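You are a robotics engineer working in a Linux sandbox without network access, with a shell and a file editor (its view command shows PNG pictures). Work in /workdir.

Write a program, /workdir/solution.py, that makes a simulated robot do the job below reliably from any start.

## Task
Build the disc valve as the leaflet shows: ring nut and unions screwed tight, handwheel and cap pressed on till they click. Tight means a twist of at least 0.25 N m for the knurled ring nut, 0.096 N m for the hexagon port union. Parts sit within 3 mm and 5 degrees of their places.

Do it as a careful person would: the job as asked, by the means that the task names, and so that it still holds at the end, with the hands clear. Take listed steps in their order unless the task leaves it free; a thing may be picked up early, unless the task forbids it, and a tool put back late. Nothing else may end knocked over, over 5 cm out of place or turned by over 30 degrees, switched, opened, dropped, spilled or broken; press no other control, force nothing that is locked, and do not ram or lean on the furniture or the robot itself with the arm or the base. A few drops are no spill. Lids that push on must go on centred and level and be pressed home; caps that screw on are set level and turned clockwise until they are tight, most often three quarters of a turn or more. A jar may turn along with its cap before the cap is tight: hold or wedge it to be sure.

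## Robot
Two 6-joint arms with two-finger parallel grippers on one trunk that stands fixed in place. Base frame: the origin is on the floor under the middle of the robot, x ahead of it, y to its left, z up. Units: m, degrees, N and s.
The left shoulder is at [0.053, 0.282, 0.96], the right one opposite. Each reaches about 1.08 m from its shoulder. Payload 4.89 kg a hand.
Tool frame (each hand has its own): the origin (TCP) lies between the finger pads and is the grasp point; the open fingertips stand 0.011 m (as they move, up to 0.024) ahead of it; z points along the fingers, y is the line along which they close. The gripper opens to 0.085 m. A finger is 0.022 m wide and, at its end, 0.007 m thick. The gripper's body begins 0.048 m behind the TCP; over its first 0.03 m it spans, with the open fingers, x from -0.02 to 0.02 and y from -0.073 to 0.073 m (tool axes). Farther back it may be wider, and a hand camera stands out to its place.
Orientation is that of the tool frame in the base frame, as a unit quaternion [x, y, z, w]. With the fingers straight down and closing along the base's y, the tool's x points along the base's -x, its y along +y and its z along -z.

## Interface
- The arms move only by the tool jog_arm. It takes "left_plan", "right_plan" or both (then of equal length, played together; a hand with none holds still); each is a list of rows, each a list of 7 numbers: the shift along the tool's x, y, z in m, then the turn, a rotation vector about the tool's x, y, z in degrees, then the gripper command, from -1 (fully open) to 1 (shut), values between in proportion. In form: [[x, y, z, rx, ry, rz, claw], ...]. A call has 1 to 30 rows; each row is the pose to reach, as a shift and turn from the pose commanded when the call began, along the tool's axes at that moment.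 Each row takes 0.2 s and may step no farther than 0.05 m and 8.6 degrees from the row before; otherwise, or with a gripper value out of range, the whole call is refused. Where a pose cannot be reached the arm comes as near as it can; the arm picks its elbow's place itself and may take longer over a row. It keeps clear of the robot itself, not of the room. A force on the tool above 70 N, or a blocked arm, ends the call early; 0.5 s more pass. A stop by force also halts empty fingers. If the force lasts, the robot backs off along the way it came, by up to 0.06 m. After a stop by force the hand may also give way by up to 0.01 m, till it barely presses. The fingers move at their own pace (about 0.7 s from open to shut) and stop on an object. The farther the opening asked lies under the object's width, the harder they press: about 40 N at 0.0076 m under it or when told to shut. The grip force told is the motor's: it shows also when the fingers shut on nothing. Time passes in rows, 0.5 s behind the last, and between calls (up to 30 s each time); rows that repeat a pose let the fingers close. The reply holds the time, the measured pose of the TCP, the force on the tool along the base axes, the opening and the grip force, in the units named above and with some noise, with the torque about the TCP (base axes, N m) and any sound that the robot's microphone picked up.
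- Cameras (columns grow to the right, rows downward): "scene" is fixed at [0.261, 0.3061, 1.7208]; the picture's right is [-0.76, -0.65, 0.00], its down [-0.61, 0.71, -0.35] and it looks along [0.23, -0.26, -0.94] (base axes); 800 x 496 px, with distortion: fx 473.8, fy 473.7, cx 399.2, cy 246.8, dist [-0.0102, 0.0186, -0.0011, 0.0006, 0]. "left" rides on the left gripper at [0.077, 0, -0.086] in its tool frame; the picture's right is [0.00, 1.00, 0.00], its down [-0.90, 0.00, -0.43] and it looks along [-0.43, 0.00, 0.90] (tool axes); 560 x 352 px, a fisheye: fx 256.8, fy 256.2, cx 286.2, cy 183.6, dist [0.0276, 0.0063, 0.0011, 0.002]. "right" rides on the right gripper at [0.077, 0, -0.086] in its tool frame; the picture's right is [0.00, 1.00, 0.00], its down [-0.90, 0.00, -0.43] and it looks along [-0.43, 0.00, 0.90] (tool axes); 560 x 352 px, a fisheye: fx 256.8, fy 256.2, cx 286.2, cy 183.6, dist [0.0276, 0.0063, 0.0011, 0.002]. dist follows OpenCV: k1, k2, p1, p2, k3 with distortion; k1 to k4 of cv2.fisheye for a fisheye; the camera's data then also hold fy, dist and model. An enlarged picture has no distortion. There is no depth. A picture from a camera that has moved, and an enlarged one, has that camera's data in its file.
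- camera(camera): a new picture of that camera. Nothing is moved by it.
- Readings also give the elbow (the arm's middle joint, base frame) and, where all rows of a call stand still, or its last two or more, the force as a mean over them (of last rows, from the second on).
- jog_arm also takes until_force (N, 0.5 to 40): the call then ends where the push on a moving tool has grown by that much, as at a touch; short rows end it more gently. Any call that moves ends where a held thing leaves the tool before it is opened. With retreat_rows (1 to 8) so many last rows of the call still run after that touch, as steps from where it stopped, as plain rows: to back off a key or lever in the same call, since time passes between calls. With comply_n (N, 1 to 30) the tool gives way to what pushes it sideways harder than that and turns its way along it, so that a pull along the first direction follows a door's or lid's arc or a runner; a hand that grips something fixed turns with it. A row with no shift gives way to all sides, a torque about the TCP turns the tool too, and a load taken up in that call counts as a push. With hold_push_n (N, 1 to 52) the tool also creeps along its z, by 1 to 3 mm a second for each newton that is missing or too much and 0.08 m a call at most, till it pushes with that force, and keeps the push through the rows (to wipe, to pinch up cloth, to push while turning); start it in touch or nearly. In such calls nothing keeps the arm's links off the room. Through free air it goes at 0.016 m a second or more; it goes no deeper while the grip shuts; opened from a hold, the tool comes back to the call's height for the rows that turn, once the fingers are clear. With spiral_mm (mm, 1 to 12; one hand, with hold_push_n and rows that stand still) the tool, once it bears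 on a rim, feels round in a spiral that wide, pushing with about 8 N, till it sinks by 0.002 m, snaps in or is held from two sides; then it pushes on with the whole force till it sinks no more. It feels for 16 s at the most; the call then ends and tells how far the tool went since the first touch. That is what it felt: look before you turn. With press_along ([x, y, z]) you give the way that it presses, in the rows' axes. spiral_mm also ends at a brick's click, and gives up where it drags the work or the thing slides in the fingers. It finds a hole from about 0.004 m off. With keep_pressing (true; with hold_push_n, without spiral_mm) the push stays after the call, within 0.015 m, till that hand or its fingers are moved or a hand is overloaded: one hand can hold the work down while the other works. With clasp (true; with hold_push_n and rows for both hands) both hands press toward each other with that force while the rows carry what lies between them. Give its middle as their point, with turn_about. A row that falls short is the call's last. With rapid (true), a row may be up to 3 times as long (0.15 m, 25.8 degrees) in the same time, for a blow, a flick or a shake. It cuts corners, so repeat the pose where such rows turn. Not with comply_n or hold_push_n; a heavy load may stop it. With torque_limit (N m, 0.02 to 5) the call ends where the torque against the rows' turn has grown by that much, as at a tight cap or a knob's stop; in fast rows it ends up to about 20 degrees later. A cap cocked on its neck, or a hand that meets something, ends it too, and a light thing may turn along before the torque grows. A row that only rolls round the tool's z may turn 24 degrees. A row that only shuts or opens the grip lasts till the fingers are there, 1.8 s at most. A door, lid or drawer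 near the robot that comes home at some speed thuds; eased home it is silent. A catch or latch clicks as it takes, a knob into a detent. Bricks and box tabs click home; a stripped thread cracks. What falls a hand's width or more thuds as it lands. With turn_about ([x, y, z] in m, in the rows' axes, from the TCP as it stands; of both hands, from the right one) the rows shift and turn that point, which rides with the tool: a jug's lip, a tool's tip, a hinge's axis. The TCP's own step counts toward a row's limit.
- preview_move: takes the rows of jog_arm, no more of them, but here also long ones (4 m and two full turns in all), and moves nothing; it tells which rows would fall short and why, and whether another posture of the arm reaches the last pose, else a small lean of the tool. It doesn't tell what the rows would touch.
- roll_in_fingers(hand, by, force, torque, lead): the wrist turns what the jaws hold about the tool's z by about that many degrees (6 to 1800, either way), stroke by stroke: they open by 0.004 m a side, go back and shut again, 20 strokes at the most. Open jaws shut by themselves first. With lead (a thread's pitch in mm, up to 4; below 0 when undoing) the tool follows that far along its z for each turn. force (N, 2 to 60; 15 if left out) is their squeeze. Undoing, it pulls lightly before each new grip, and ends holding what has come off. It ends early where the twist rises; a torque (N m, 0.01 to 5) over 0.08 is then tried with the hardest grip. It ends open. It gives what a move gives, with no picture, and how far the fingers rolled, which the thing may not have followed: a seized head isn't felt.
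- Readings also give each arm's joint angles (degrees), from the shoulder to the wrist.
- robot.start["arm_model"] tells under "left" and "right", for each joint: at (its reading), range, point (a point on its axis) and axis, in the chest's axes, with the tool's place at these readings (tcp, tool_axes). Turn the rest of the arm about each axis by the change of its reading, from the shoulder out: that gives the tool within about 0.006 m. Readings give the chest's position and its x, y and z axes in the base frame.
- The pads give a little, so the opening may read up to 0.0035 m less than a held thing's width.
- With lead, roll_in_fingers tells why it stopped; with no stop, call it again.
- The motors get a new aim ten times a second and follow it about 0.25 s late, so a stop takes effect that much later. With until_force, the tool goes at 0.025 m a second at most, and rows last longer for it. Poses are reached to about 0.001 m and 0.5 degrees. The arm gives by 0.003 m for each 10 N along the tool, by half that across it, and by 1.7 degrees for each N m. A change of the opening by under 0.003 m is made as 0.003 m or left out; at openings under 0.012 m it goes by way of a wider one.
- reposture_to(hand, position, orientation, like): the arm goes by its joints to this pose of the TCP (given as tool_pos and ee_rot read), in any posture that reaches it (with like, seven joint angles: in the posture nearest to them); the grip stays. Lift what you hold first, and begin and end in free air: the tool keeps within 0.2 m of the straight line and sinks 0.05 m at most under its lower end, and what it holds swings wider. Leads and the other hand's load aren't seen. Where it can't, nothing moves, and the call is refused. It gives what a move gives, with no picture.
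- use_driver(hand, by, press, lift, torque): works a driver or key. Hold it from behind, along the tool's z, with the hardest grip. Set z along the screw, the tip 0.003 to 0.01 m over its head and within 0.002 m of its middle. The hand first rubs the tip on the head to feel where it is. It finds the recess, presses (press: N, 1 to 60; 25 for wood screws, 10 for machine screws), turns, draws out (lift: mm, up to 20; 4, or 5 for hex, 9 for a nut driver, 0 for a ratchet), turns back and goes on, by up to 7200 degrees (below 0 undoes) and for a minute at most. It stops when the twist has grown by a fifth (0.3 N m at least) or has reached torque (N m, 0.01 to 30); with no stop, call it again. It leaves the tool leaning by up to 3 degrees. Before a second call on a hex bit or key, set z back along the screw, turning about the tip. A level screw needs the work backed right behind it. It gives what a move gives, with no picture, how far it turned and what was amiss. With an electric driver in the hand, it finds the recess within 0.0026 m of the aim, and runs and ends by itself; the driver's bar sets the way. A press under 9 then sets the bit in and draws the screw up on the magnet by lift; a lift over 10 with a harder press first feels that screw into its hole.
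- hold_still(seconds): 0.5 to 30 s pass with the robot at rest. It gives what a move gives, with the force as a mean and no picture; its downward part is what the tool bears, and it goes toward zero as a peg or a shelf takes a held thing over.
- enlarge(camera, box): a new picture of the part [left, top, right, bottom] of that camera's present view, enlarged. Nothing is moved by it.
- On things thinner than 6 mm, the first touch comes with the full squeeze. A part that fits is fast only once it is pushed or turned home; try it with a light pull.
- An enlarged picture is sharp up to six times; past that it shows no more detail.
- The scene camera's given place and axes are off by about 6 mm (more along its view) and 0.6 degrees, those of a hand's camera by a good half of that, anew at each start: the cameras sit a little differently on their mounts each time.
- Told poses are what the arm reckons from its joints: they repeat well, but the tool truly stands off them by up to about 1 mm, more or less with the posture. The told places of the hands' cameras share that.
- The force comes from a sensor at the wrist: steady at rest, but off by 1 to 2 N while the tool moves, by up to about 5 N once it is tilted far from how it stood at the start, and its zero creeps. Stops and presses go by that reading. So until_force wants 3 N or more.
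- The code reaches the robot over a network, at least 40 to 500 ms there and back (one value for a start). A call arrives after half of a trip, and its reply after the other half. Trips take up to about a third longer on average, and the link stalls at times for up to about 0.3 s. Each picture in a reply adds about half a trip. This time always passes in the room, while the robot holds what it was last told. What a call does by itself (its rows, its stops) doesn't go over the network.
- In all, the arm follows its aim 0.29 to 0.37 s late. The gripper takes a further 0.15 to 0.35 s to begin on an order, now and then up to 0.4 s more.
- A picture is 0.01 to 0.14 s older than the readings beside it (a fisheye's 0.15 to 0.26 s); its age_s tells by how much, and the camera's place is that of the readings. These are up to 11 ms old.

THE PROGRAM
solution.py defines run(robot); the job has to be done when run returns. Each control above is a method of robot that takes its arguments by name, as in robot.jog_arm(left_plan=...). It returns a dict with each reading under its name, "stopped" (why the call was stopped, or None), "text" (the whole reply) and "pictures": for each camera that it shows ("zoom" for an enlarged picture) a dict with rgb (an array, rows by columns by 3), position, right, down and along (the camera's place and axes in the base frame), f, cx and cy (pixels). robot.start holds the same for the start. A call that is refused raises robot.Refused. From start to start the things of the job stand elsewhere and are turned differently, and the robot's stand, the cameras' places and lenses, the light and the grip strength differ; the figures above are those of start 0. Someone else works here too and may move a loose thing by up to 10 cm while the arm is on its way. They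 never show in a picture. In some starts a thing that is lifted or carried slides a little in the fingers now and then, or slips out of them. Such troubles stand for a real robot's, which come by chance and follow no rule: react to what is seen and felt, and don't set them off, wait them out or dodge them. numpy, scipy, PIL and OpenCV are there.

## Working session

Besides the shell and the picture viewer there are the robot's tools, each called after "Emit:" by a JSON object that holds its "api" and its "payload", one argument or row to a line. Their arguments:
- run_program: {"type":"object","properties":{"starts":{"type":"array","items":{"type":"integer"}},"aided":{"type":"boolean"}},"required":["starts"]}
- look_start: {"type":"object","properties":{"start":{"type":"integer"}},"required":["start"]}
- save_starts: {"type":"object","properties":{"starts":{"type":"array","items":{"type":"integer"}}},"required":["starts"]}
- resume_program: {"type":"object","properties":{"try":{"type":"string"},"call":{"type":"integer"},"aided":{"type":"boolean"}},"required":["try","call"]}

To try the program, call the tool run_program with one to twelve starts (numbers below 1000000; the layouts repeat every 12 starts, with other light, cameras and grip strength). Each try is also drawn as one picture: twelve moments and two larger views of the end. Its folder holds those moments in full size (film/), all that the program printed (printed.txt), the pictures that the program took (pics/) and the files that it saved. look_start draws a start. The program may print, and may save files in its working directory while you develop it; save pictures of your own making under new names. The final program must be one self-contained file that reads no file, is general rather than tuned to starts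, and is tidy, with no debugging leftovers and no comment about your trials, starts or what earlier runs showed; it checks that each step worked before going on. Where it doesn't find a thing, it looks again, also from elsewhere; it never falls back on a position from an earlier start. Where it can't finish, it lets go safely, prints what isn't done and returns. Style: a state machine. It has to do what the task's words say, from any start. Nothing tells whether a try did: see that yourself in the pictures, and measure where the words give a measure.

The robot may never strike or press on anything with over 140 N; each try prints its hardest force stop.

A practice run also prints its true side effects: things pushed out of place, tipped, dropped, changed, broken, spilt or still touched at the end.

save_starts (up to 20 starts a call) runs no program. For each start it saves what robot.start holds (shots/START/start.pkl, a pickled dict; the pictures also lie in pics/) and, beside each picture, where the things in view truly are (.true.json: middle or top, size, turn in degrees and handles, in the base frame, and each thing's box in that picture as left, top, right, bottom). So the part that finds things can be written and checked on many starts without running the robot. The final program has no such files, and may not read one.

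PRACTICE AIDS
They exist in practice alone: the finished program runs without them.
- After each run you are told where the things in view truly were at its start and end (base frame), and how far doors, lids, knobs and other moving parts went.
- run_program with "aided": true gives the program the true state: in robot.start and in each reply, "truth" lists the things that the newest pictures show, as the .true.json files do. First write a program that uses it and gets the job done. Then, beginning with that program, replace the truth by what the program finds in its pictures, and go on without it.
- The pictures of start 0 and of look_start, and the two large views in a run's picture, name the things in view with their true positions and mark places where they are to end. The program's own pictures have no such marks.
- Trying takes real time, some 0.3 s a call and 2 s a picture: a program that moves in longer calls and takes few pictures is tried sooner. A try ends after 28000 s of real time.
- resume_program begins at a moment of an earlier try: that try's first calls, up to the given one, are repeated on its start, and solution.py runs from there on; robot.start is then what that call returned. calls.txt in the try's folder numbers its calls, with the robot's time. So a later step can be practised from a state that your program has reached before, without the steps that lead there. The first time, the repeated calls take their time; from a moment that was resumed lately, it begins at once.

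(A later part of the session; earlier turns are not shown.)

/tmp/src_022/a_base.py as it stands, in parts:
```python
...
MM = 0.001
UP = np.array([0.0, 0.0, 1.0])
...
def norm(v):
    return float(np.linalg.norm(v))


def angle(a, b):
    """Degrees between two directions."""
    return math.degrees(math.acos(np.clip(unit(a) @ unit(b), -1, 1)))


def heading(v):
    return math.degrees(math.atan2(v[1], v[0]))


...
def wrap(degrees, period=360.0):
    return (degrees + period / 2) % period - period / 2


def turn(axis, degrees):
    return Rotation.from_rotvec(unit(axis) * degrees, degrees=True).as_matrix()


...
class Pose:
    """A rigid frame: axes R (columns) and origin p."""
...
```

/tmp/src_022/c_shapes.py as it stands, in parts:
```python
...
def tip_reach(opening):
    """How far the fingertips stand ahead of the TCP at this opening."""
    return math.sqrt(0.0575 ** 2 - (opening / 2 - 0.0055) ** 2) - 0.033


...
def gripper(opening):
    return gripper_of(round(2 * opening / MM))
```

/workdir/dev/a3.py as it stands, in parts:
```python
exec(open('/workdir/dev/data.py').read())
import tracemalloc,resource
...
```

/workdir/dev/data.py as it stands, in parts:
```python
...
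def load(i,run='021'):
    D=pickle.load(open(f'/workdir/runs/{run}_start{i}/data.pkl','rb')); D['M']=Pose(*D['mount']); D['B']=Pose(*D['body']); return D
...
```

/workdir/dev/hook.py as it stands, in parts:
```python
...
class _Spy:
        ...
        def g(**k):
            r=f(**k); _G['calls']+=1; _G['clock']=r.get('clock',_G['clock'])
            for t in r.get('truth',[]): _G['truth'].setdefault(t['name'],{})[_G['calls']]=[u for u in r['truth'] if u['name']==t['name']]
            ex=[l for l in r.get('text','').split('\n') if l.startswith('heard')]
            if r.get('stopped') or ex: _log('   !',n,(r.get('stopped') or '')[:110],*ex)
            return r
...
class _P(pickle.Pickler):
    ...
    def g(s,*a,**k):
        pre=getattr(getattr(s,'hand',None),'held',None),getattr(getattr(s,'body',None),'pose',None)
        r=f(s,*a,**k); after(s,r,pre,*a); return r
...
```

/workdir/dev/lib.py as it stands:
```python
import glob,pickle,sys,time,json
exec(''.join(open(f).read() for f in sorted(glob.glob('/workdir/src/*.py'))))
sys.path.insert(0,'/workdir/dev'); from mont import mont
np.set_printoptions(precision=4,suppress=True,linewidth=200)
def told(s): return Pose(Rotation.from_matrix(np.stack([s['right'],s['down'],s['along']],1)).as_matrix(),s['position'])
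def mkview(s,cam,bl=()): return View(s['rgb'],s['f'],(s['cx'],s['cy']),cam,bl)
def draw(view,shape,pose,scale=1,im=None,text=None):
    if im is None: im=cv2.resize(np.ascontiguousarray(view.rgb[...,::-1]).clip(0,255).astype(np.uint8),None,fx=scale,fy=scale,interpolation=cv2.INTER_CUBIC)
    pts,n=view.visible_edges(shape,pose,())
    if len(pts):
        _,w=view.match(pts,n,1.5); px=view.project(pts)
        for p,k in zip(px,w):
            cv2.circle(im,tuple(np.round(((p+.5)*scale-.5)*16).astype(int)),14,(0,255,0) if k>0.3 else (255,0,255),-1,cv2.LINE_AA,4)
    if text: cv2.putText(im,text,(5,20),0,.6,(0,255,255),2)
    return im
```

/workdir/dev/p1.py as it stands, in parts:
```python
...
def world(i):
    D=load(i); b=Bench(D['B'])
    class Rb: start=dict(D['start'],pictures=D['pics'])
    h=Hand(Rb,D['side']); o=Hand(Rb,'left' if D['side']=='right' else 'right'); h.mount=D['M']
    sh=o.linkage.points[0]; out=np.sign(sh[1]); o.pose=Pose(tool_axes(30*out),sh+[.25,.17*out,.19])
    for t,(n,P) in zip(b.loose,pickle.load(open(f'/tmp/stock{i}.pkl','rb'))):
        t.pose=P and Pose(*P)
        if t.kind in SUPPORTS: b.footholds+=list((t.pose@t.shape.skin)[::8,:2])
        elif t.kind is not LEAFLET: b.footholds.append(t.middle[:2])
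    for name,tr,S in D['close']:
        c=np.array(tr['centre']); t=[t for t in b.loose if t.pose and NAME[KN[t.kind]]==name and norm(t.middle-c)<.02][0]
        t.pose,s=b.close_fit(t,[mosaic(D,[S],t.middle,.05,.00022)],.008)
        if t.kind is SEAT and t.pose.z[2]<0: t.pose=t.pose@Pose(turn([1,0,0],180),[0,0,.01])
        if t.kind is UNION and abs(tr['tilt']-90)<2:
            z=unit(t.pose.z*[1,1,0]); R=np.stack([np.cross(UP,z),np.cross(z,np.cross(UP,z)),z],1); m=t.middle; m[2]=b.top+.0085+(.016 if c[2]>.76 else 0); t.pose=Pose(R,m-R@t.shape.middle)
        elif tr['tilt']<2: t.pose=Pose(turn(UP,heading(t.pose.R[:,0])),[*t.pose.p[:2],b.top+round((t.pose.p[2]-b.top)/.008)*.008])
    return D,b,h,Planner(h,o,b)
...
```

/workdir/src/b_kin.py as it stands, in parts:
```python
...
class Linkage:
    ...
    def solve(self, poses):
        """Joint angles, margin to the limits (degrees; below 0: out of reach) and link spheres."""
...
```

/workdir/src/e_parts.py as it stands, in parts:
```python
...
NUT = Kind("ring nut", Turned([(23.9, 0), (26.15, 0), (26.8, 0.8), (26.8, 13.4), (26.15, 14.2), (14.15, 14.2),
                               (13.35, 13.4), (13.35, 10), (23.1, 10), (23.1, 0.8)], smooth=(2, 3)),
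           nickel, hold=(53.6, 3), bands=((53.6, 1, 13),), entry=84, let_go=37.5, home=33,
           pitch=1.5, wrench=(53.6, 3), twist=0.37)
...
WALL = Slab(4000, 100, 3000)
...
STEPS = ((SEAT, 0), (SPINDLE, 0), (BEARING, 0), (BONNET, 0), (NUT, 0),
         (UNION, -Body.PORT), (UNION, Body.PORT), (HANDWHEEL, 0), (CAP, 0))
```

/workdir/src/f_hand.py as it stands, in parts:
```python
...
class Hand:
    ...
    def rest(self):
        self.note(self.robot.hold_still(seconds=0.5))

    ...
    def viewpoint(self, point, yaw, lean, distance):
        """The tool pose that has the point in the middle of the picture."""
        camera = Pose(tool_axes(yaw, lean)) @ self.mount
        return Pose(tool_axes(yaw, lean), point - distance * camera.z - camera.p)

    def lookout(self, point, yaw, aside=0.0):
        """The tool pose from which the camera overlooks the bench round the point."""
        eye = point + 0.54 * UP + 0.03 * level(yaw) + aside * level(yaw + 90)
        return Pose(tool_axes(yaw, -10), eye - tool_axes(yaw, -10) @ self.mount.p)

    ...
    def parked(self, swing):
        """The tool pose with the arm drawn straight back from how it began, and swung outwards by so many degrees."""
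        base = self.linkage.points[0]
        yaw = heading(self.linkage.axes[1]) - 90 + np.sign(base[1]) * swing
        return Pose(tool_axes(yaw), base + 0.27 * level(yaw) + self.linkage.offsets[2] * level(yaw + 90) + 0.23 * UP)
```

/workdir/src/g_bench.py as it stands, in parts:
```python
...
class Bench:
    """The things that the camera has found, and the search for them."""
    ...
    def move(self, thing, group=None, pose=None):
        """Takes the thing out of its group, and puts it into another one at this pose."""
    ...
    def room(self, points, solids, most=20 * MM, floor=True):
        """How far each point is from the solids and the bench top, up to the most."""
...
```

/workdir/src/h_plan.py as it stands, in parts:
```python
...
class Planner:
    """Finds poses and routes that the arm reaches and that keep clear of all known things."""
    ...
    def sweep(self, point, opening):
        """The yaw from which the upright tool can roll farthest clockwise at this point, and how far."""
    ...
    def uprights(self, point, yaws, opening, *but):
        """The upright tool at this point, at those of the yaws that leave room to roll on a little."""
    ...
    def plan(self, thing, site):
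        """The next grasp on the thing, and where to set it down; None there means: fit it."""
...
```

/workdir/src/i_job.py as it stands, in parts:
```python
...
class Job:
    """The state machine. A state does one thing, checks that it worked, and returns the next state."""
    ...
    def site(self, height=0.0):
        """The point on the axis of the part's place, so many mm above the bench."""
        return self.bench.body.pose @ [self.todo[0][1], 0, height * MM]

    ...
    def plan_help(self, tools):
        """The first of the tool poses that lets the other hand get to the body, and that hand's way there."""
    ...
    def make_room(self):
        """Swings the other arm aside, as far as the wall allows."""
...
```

```bash
cd /workdir; cat dev/data.py | head -30; ls /tmp/stock*.pkl | wc -l; cat > dev/a2.py <<'EOF'
exec(open('/workdir/dev/data.py').read())
class Fake:
    def __init__(s,start): s.start=start
for i in map(int,sys.argv[1].split(',')):
  for sn in [i]+[k for k in (12,13,14,20,25,32,37,49,100,1001) if k%12==i]:
    D=load(i); start=pickle.load(open(f'/workdir/shots/{sn}/start.pkl','rb')); r=Fake(start); job=Job(r)
    b=Bench(Pose(turn(UP,heading(D['B'].R[:,0])),D['B'].p))
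    for t,(n,P) in zip(b.loose,pickle.load(open(f'/tmp/stock{i}.pkl','rb'))): t.pose=P and Pose(*P)
    Lp=b.loose[0].pose; b.walls=[(WALL,Lp@Pose(None,[0,.21,-1]))]; truewall=[(WALL,Lp@Pose(None,[0,.247,-1]))]
    hand,helper=sorted(job.hands,key=lambda h:norm(b.body.pose.p-h.linkage.points[0]))
    def gap(h,P):
        _,_,c,rad=h.linkage.solve([P]); return 1000*min((b.room(c[0],truewall,1,False)-rad).min(),b.room(P@gripper(.085).skin,truewall,1,False).min())
    ground=np.mean([h.pose.p for h in job.hands],axis=0)*[.85,.85,1]-.3*UP; spot=np.array([*b.body.pose.p[:2],ground[2]])
    look=hand.lookout(np.clip(spot,ground-.07,ground+.07),heading(spot-hand.linkage.points[0]))
    out='%d %s wall gap: start %.0f %.0f park0 %.0f look %.0f (off %.0f margin %.0f)'%(sn,hand.side,gap(hand,hand.pose),gap(helper,helper.pose),gap(helper,helper.parked(0)),gap(hand,look),1000*norm(spot-np.clip(spot,ground-.07,ground+.07)),hand.linkage.solve([look])[1][0])
    helper.pose=helper.parked(0); hand.pose=look
    out+=' armgap %.0f'%(1000*min((b.room(hand.linkage.solve([look])[2][0],Planner(hand,b,helper,[helper.pose]).robot,1,False)-hand.linkage.solve([look])[3])[8:]))
    job.hand,job.helper,job.bench=hand,helper,b
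    helper.play=lambda way: setattr(helper,'pose',way[-1]) or True
    job.make_room(); out+=' park %s %.0f'%(helper.pose.p*1000,gap(helper,helper.pose)); print(out)
    if sn!=i: continue
    t0=time.time(); res=[]
    for k,x in STEPS:
        t=[t for t in b.loose if t.kind is k][0]
        job.todo=[(k,x)]; hand.pose=hand.viewpoint(t.middle,0,8,.19)
        try: g,rest=job.planner.plan(t,job.site()); res.append('%s:%.0f%s'%(k.name[-4:],angle(g.tool.z,-UP),'' if rest is None else '>%.0f'%angle(rest.z,UP)))
        except Trouble as e: res.append('FAIL '+k.name)
        b.move(t,b.fitted,Pose(None,[x,0,k.home*MM]))
        if k.pitch: res.append('sweep %d'%job.planner.sweep(job.site(k.home+25),k.hold[0]*MM+.006)[1])
        if k is NUT:
            helper.opening=0; helper.claw=1; hand.opening=.064; job.part=t
            along=heading(b.body.pose.R[:,0]); yaws=along+15+np.arange(0,360,30)
            tools=job.planner.uprights(job.site(33)+(.003+tip_reach(.0536))*UP,sorted(yaws,key=lambda yaw:abs(wrap(yaw-15-along,180))),.064,t)
            tool,way=job.plan_help(tools); res.append('HELP %s'%(way and (tools.index(tool),len(way),round(angle(way[-1].z,-UP))),))
    print('    ',*res,'%.0fs'%(time.time()-t0))
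EOF
cat dev/two.sh; dev/two.sh dev/a2.py 2>&1 | tail -50
```

```text
exec(open('/workdir/dev/lib.py').read())
def load(i,run='021'):
    D=pickle.load(open(f'/workdir/runs/{run}_start{i}/data.pkl','rb')); D['M']=Pose(*D['mount']); D['B']=Pose(*D['body']); return D
def mosaic(D,S,target,reach=.3,px=.0006,M=None):
    tool=Pose(*S[0]['tool']); tool=Pose(camera_R(S[0])@D['told'][0].T,tool.p)
    v=overhead(S,tool@(M or D['M']),target,reach,px); v.blockers.append((gripper(S[0]['opening']),tool)); return v
def camera_R(s): return told(s).R
KD=dict(leaflet=LEAFLET,body=BODY,case=CASE,big=LARGE_BOARD,small=SMALL_BOARD,wheel=HANDWHEEL,bonnet=BONNET,ring=RING_GAUGE,nut=NUT,seat=SEAT,spindle=SPINDLE,bearing=BEARING,plug=PLUG_GAUGE,union=UNION,cap=CAP)
SH={n:k.shape for n,k in KD.items()}; KN={k:n for n,k in KD.items()}
NAME=dict(seat='white valve seat',spindle='slotted valve spindle',bearing='bronze thrust bearing',bonnet='brass valve bonnet',nut='knurled ring nut',wheel='red valve handwheel',cap='white handwheel cap',union='hexagon port union',body='blue valve body',leaflet='disc valve leaflet',case='wooden gauge case',big='black kit board',small='black kit board',ring='steel ring gauge',plug='steel plug gauge')
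def truths(D,n):
    T=D['T'][NAME[n]]
    if n in('big','small'): T=[t for t in T if (t['size'][0]>.18)==(n=='big')]
    return T
def miss(D,n,P):
    best=None
    for t in truths(D,n):
        c=np.array(t['centre']); m=P@SH[n].middle
        if n=='leaflet': m=P@[0,.0965,.1325]
        if n=='body': m=P@[0,0,.019]
        e=(norm(m-c)*1000,angle(P.z,UP)-t['tilt'])
        if best is None or e[0]<best[0]: best=e
    return best
def pics(run):
    import os
    out=[]
    for f in sorted(glob.glob(f'/workdir/runs/{run}/pics/*_zoom.json')):
        d=json.load(open(f)); d['file']=f[:-5]+'.png'; out.append(d)
    return out
def getpic(d): return dict(d,rgb=cv2.imread(d['file'])[...,::-1])
12
#!/bin/bash
export OMP_NUM_THREADS=1 OPENBLAS_NUM_THREADS=1
timeout 570 python3 $1 ${2:-0,1,2,3,4,5} ${@:4} > /tmp/a.txt 2>&1 &
timeout 570 python3 $1 ${3:-6,7,8,9,10,11} ${@:4} > /tmp/b.txt 2>&1; wait; cat /tmp/a.txt /tmp/b.txt
Traceback (most recent call last):
  File "/workdir/dev/a2.py", line 1, in <module>
    exec(open('/workdir/dev/data.py').read())
    ~~~~^^^^^^^^^^^^^^^^^^^^^^^^^^^^^^^^^^^^^
  File "<string>", line 1, in <module>
  File "<string>", line 3, in <module>
  File "/workdir/dev/mont.py", line 3, in <module>
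    h,W=int(sys.argv[1]),int(sys.argv[2]); rows=[[]]; x=0
        ~~~^^^^^^^^^^^^^
ValueError: invalid literal for int() with base 10: '0,1,2,3,4,5'
Traceback (most recent call last):
  File "/workdir/dev/a2.py", line 1, in <module>
    exec(open('/workdir/dev/data.py').read())
    ~~~~^^^^^^^^^^^^^^^^^^^^^^^^^^^^^^^^^^^^^
  File "<string>", line 1, in <module>
  File "<string>", line 3, in <module>
  File "/workdir/dev/mont.py", line 3, in <module>
    h,W=int(sys.argv[1]),int(sys.argv[2]); rows=[[]]; x=0
        ~~~^^^^^^^^^^^^^
ValueError: invalid literal for int() with base 10: '6,7,8,9,10,11'
```

```bash
cd /workdir; ls; ls dev src runs | head -120; cat dev/lib.py; cat dev/two.sh; cat dev/a2.py; wc -l src/*.py
```

```text
__pycache__
dev
pics
runs
shots
solution.py
src
start0
dev:
a.png
a1.py
a2.py
a3.py
b.png
c.png
c1.py
c2.py
c3.py
data.py
dims1.pkl
e1.py
e2.py
e3.py
ed.py
g1.py
g2.py
g3.py
g4.py
g5.py
g6.py
g7.py
g8.py
geo.py
h0.py
hook.py
ld.py
lib.py
lib0.py
m0.png
m1.png
m2.png
mk.sh
mon.sh
mont.py
mount0.pkl
mount1.pkl
old_vision.py
p1.py
p2.py
s1.py
s10.py
s11.py
s12.py
s13.py
s2.py
s3.py
s4.py
s5.py
s6.py
s7.py
s8.py
s9.py
stats.py
summ.py
t1.py
t2.py
t3.py
t4.py
t5.py
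true021.pkl
tw.py
two.sh
union0.pkl
union1.pkl
v1.py
v2.py
v3.py
x0.py
x1.py
x2.py
x3.py
xstate.pkl

runs:
002_start0
004_start0
005_start0
006_start1
007_start0
008_start0
009_start0
010_start0
011_start0
012_start0
013_start0
014_start0
015_start0
016_start0
017_start0
018_start0
019_start0
020_start0
021_start0
021_start1
021_start10
021_start11
021_start2
021_start3
021_start4
021_start5
021_start6
021_start7
021_start8
021_start9
022_start0
022_start1
023_start1
023_start2
023_start4
023_start7
023_start8
023_start9
024_start12
024_start15
024_start17
024_start18
024_start22
024_start23
import glob,pickle,sys,time,json
exec(''.join(open(f).read() for f in sorted(glob.glob('/workdir/src/*.py'))))
sys.path.insert(0,'/workdir/dev'); from mont import mont
np.set_printoptions(precision=4,suppress=True,linewidth=200)
def told(s): return Pose(Rotation.from_matrix(np.stack([s['right'],s['down'],s['along']],1)).as_matrix(),s['position'])
def mkview(s,cam,bl=()): return View(s['rgb'],s['f'],(s['cx'],s['cy']),cam,bl)
def draw(view,shape,pose,scale=1,im=None,text=None):
    if im is None: im=cv2.resize(np.ascontiguousarray(view.rgb[...,::-1]).clip(0,255).astype(np.uint8),None,fx=scale,fy=scale,interpolation=cv2.INTER_CUBIC)
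    pts,n=view.visible_edges(shape,pose,())
    if len(pts):
        _,w=view.match(pts,n,1.5); px=view.project(pts)
        for p,k in zip(px,w):
            cv2.circle(im,tuple(np.round(((p+.5)*scale-.5)*16).astype(int)),14,(0,255,0) if k>0.3 else (255,0,255),-1,cv2.LINE_AA,4)
    if text: cv2.putText(im,text,(5,20),0,.6,(0,255,255),2)
    return im
#!/bin/bash
export OMP_NUM_THREADS=1 OPENBLAS_NUM_THREADS=1
timeout 570 python3 $1 ${2:-0,1,2,3,4,5} ${@:4} > /tmp/a.txt 2>&1 &
timeout 570 python3 $1 ${3:-6,7,8,9,10,11} ${@:4} > /tmp/b.txt 2>&1; wait; cat /tmp/a.txt /tmp/b.txt
exec(open('/workdir/dev/data.py').read())
class Fake:
    def __init__(s,start): s.start=start
for i in map(int,sys.argv[1].split(',')):
  for sn in [i]+[k for k in (12,13,14,20,25,32,37,49,100,1001) if k%12==i]:
    D=load(i); start=pickle.load(open(f'/workdir/shots/{sn}/start.pkl','rb')); r=Fake(start); job=Job(r)
    b=Bench(Pose(turn(UP,heading(D['B'].R[:,0])),D['B'].p))
    for t,(n,P) in zip(b.loose,pickle.load(open(f'/tmp/stock{i}.pkl','rb'))): t.pose=P and Pose(*P)
    Lp=b.loose[0].pose; b.walls=[(WALL,Lp@Pose(None,[0,.21,-1]))]; truewall=[(WALL,Lp@Pose(None,[0,.247,-1]))]
    hand,helper=sorted(job.hands,key=lambda h:norm(b.body.pose.p-h.linkage.points[0]))
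    def gap(h,P):
        _,_,c,rad=h.linkage.solve([P]); return 1000*min((b.room(c[0],truewall,1,False)-rad).min(),b.room(P@gripper(.085).skin,truewall,1,False).min())
    ground=np.mean([h.pose.p for h in job.hands],axis=0)*[.85,.85,1]-.3*UP; spot=np.array([*b.body.pose.p[:2],ground[2]])
    look=hand.lookout(np.clip(spot,ground-.07,ground+.07),heading(spot-hand.linkage.points[0]))
    out='%d %s wall gap: start %.0f %.0f park0 %.0f look %.0f (off %.0f margin %.0f)'%(sn,hand.side,gap(hand,hand.pose),gap(helper,helper.pose),gap(helper,helper.parked(0)),gap(hand,look),1000*norm(spot-np.clip(spot,ground-.07,ground+.07)),hand.linkage.solve([look])[1][0])
    helper.pose=helper.parked(0); hand.pose=look
    out+=' armgap %.0f'%(1000*min((b.room(hand.linkage.solve([look])[2][0],Planner(hand,b,helper,[helper.pose]).robot,1,False)-hand.linkage.solve([look])[3])[8:]))
    job.hand,job.helper,job.bench=hand,helper,b
    helper.play=lambda way: setattr(helper,'pose',way[-1]) or True
    job.make_room(); out+=' park %s %.0f'%(helper.pose.p*1000,gap(helper,helper.pose)); print(out)
    if sn!=i: continue
    t0=time.time(); res=[]
    for k,x in STEPS:
        t=[t for t in b.loose if t.kind is k][0]
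        job.todo=[(k,x)]; hand.pose=hand.viewpoint(t.middle,0,8,.19)
        try: g,rest=job.planner.plan(t,job.site()); res.append('%s:%.0f%s'%(k.name[-4:],angle(g.tool.z,-UP),'' if rest is None else '>%.0f'%angle(rest.z,UP)))
        except Trouble as e: res.append('FAIL '+k.name)
        b.move(t,b.fitted,Pose(None,[x,0,k.home*MM]))
        if k.pitch: res.append('sweep %d'%job.planner.sweep(job.site(k.home+25),k.hold[0]*MM+.006)[1])
        if k is NUT:
            helper.opening=0; helper.claw=1; hand.opening=.064; job.part=t
            along=heading(b.body.pose.R[:,0]); yaws=along+15+np.arange(0,360,30)
            tools=job.planner.uprights(job.site(33)+(.003+tip_reach(.0536))*UP,sorted(yaws,key=lambda yaw:abs(wrap(yaw-15-along,180))),.064,t)
            tool,way=job.plan_help(tools); res.append('HELP %s'%(way and (tools.index(tool),len(way),round(angle(way[-1].z,-UP))),))
    print('    ',*res,'%.0fs'%(time.time()-t0))
   122 src/a_base.py
    80 src/b_kin.py
   291 src/c_shapes.py
   312 src/d_vision.py
    80 src/e_parts.py
   180 src/f_hand.py
   235 src/g_bench.py
   306 src/h_plan.py
   467 src/i_job.py
  2073 total
```

```bash
cd /workdir; cat dev/mk.sh; cat dev/hook.py
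```

```text
#!/bin/sh
# mk.sh            -> dev build with hooks ; mk.sh final ; mk.sh RUN CALL -> resume build
cd /workdir
if [ "$1" = final ]; then cat src/*.py > solution.py; else cat src/*.py dev/hook.py > solution.py; fi
if [ -n "$2" ]; then echo "RESUME=('$1',$2)" >> solution.py; fi
python3 -m py_compile solution.py && wc -l solution.py


# ================= DEV HOOKS =================
import pickle,time,os,resource,sys
np.set_printoptions(precision=1,suppress=True,linewidth=200)
_KINDS={k.name:k for k in FIXTURES+SMALL_THINGS}; _KINDS['wall']=Kind('wall',WALL); _SHAPES={id(k.shape):k.name for k in _KINDS.values()}
_G=dict(calls=0,clock=0,n=0,truth={},job=None,t0=time.time()); _LOG=open('log.txt','w',buffering=1)
_TN={'seat':'white valve seat','spindle':'slotted valve spindle','bearing':'bronze thrust bearing','bonnet':'brass valve bonnet','ring nut':'knurled ring nut','handwheel':'red valve handwheel','cap':'white handwheel cap','port union':'hexagon port union','valve body':'blue valve body'}
def _log(*a): print('%6.1f'%_G['clock'],*a,file=_LOG)
class _Spy:
    def __init__(s,r): s.r=r; s.start=r.start; s.Refused=r.Refused
    def __getattr__(s,n):
        f=getattr(s.r,n)
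        def g(**k):
            r=f(**k); _G['calls']+=1; _G['clock']=r.get('clock',_G['clock'])
            for t in r.get('truth',[]): _G['truth'].setdefault(t['name'],{})[_G['calls']]=[u for u in r['truth'] if u['name']==t['name']]
            ex=[l for l in r.get('text','').split('\n') if l.startswith('heard')]
            if r.get('stopped') or ex: _log('   !',n,(r.get('stopped') or '')[:110],*ex)
            return r
        return g
class _P(pickle.Pickler):
    def persistent_id(s,o):
        if isinstance(o,Kind): return ('k',o.name)
        if id(o) in _SHAPES: return ('s',_SHAPES[id(o)])
        if isinstance(o,_Spy): return ('r',)
        if isinstance(o,type) and o.__name__ in _CL: return ('c',o.__name__)
_CL=('Pose','Job','Hand','Linkage','Bench','Thing','Planner','Grasp','Balls','Gripper','Slab')
def _enc(o,memo):
    if isinstance(o,Kind): return ('@k',o.name)
    if id(o) in _SHAPES: return ('@s',_SHAPES[id(o)])
    if isinstance(o,_Spy): return ('@r',)
    if type(o).__name__ in _CL:
        if id(o) not in memo: memo[id(o)]=None; memo[id(o)]=(type(o).__name__,{k:_enc(v,memo) for k,v in vars(o).items() if k!='lens'})
        return ('@o',id(o))
    if type(o) in (list,tuple): return type(o)(_enc(v,memo) for v in o)
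    return o
def _dec(o,memo,made,spy):
    if type(o) is tuple and o and isinstance(o[0],str) and o[0][:1]=='@':
        if o[0]=='@k': return _KINDS[o[1]]
        if o[0]=='@s': return _KINDS[o[1]].shape
        if o[0]=='@r': return spy
        if o[1] not in made:
            c,d=memo[o[1]]; x=made[o[1]]=object.__new__(globals()[c]); vars(x).update({k:_dec(v,memo,made,spy) for k,v in d.items()})
        return made[o[1]]
    if type(o) in (list,tuple): return type(o)(_dec(v,memo,made,spy) for v in o)
    return o
def _err(kind,mid):
    T=_G['truth'].get(_TN.get(kind.name),{}).get(_G['calls'])
    if not T: return ''
    t=min(T,key=lambda t:norm(mid-t['centre'])); return ' true d%s tilt %s'%((mid-t['centre'])*1000,t['tilt'])
def _draw(views,shape,pose,others,tag):
    ims=[]
    for v in views:
        im=np.ascontiguousarray(v.rgb[...,::-1]).clip(0,255).astype(np.uint8); pts,n=v.visible_edges(shape,pose,others)
        if len(pts):
            _,w=v.match(pts,n,1.5)
            for p,k in zip(v.project(pts),w): cv2.circle(im,tuple(np.round(p*16).astype(int)),12,(0,255,0) if k>0.3 else (255,0,255),-1,cv2.LINE_AA,4)
        ims.append(im)
    im=np.hstack(ims); cv2.putText(im,tag,(5,22),0,.6,(0,255,255),2); _G['n']+=1; cv2.imwrite('f%03d.jpg'%_G['n'],im,[1,80]); return 'f%03d'%_G['n']
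_last=[None]; _bf=best_fit; _rf=refine
def best_fit(shape,guesses,views,blurs,slack,others=()):
    r=_bf(shape,guesses,views,blurs,slack,others); _last[0]=(views,shape,r[0],others,r[1])
    if sys._getframe(1).f_code.co_name=='calibrate': _log('    calibrate %.2f'%r[1],(r[0].p-guesses[0].p)*1000,_draw(views,shape,r[0],others,'%.2f'%r[1]))
    return r
def refine(shape,pose,views,blurs,slack,others=()):
    r=_rf(shape,pose,views,blurs,slack,others); _last[0]=(views,shape,r[0],others,r[1])
    if sys._getframe(1).f_code.co_name in('pick',):
        _log('   ',sys._getframe(1).f_code.co_name,'%.2f'%r[1],(r[0].p-pose.p)*1000,_draw(views,shape,r[0],others,'%.2f'%r[1]))
    return r
def _wrap(c,n,after):
    f=getattr(c,n)
    def g(s,*a,**k):
        pre=getattr(getattr(s,'hand',None),'held',None),getattr(getattr(s,'body',None),'pose',None)
        r=f(s,*a,**k); after(s,r,pre,*a); return r
    g.__name__=n; setattr(c,n,g)
def _pic(tag): v,sh,p,o,sc=_last[0]; return '%.2f '%sc+_draw(v,sh,p,o,tag+' %.2f'%sc)
_wrap(Bench,'follow_body',lambda s,r,pre,*a:_log('    body',r,_pic('body'),(_last[0][2].p-pre[1].p)*1000,'%.1f'%heading(_last[0][2].R[:,0]),_err(BODY,s.body.pose.p+.019*UP)))
def _fp(s,r,pre,part,*a):
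    P=s.body.pose.inv@_last[0][2]; _log('    part',r,_pic(part.kind.name),P.p*1000,'tilt %.1f spin %.0f'%(angle(P.z,UP),heading(P.R[:,0])),_err(part.kind,_last[0][2]@part.shape.middle))
_wrap(Bench,'follow_part',_fp)
_wrap(Bench,'close_fit',lambda s,r,pre,t,views,*a:_log('    close %.2f'%r[1],_draw(views,t.shape,r[0],s.solids(t),'close %.2f'%r[1]),'moved',(r[0]@t.shape.middle-t.middle)*1000,'tilt %.0f foot %.1f'%(angle(r[0].z,UP),((r[0]@t.shape.skin)[:,2].min()-s.top)*1000),_err(t.kind,r[0]@t.shape.middle)))
def _ih(s,r,pre):
    h=s.hand; m=h.load.middle; v,sh,_,o,_=_last[0]; _last[0]=(v,sh,h.held,o,_rf(sh,h.held,v,[.25],[.01]*6)[1]); _log('    held',r,_pic('held'),(h.held@m-pre[0]@m)*1000,'%.1f deg w %.1f'%(angle(h.held.z,pre[0].z),h.opening*1000),_err(s.kind,h.pose@h.held@m))
_wrap(Job,'look_in_hand',_ih)
def _ts(s,r,pre,views,c,reach,kinds,*a):
    if kinds is SUPPORTS or kinds is FIXTURES and len(views)>1: return
    _log('    stock',', '.join('%s %s'%(t.kind.name[-6:],'%.0f'%(t.score*100) if t.pose else 'LOST') for t in s.loose))
    im=np.ascontiguousarray(views[0].rgb[...,::-1]).clip(0,255).astype(np.uint8)
    for t in s.loose:
        if t.pose:
            for p in views[0].project(views[0].visible_edges(t.shape,t.pose,())[0]): cv2.circle(im,tuple(np.round(p*16).astype(int)),10,(0,255,0),-1,cv2.LINE_AA,4)
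    _G['n']+=1; cv2.imwrite('f%03d.jpg'%_G['n'],im,[1,80]); _log('    f%03d'%_G['n'])
_wrap(Bench,'take_stock',_ts)
def _pl(s,r,pre,t,site): g=r[0]; _log('    plan w%.0f+%.0f lean %.0f'%(g.width*1e3,(g.opening-g.width)*1e3,angle(g.tool.z,-UP)),'fit' if r[1] is None else 'rest tilt %.0f'%angle(r[1].z,UP))
_wrap(Planner,'plan',_pl)
_wrap(Hand,'feel_towards',lambda s,r,pre,goal,f:_log('    feel',r,(s.pose.p-goal.p)*1000,'F',s.force))
_pl0=Hand.play
def _play(s,poses,**o):
    y=s.yaw; r=_pl0(s,poses,**o); who=sys._getframe(1).f_code.co_name
    if 'hold_push_n' in o or who=='twist_to': _log('    %s'%who,r,'yaw %.1f>%.1f z %.1f F'%(y,s.yaw,(s.pose.p[2]-.74)*1000),s.force,'T %.3f w %.1f'%(s.twist,s.opening*1000))
    elif not r and 'until_force' not in o: _log('    short',who,sys._getframe(2).f_code.co_name,np.array(poses[-1].gap(s.pose))*[1000,1])
    return r
Hand.play=_play
_sm=solve_mount
def solve_mount(*a):
    r=_sm(*a); _log('    mount',r[0].p*1000,r[1].p*1000,'rms %.2f'%r[2]); return r
def _state(n):
    f=getattr(Job,n)
    def g(s):
        if n not in('choose',):
            _log('==',n,s.todo[0][0].name if s.todo else '','call',_G['calls'],'real %.0f'%(time.time()-_G['t0']),'rss %d'%(resource.getrusage(0).ru_maxrss/1024))
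            if s.calibrated:
                memo={}; root=_enc(s,memo); os.makedirs('st',exist_ok=True); pickle.dump((n,root,memo,_G['n']),open('st_%04d.pkl'%_G['calls'],'wb'))
        try: return f(s)
        except Trouble as e: _log('TROUBLE',e); raise
    g.__name__=n; setattr(Job,n,g)
for _n in 'find_body make_room calibrate survey choose inspect pick set_down place check screw line_up tighten press recover finish give_up'.split(): _state(_n)
def run(robot):
    spy=_Spy(robot)
    if robot.start.get('clock',1)>0 and RESUME:
        n,root,memo,_G['n']=pickle.load(open('/workdir/runs/%s/st_%04d.pkl'%RESUME,'rb')); _G['calls']=RESUME[1]
        job=_dec(root,memo,{},spy); D=spy.r.camera(camera=job.hand.side)['pictures'][job.hand.side]; _G['calls']+=1
        for h in job.hands: h.lens=D
        if not hasattr(job,'helper'):
            job.helper=[h for h in job.hands if h is not job.hand][0]; job.way_back=None; n={'tighten':'line_up'}.get(n,n); job.visits.clear()
        for h in job.hands: h.note(robot.start) if h.side+'_tool_pos' in robot.start else h.rest()
        job.visits[n]=max(job.visits[n]-1,0); job.run(getattr(job,n))
    else: job=Job(spy); job.run(job.find_body)
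    print('clock',_G['clock'],'calls',_G['calls'],'real %.0f'%(time.time()-_G['t0']),'rss %d'%(resource.getrusage(0).ru_maxrss/1024))
RESUME=None
```

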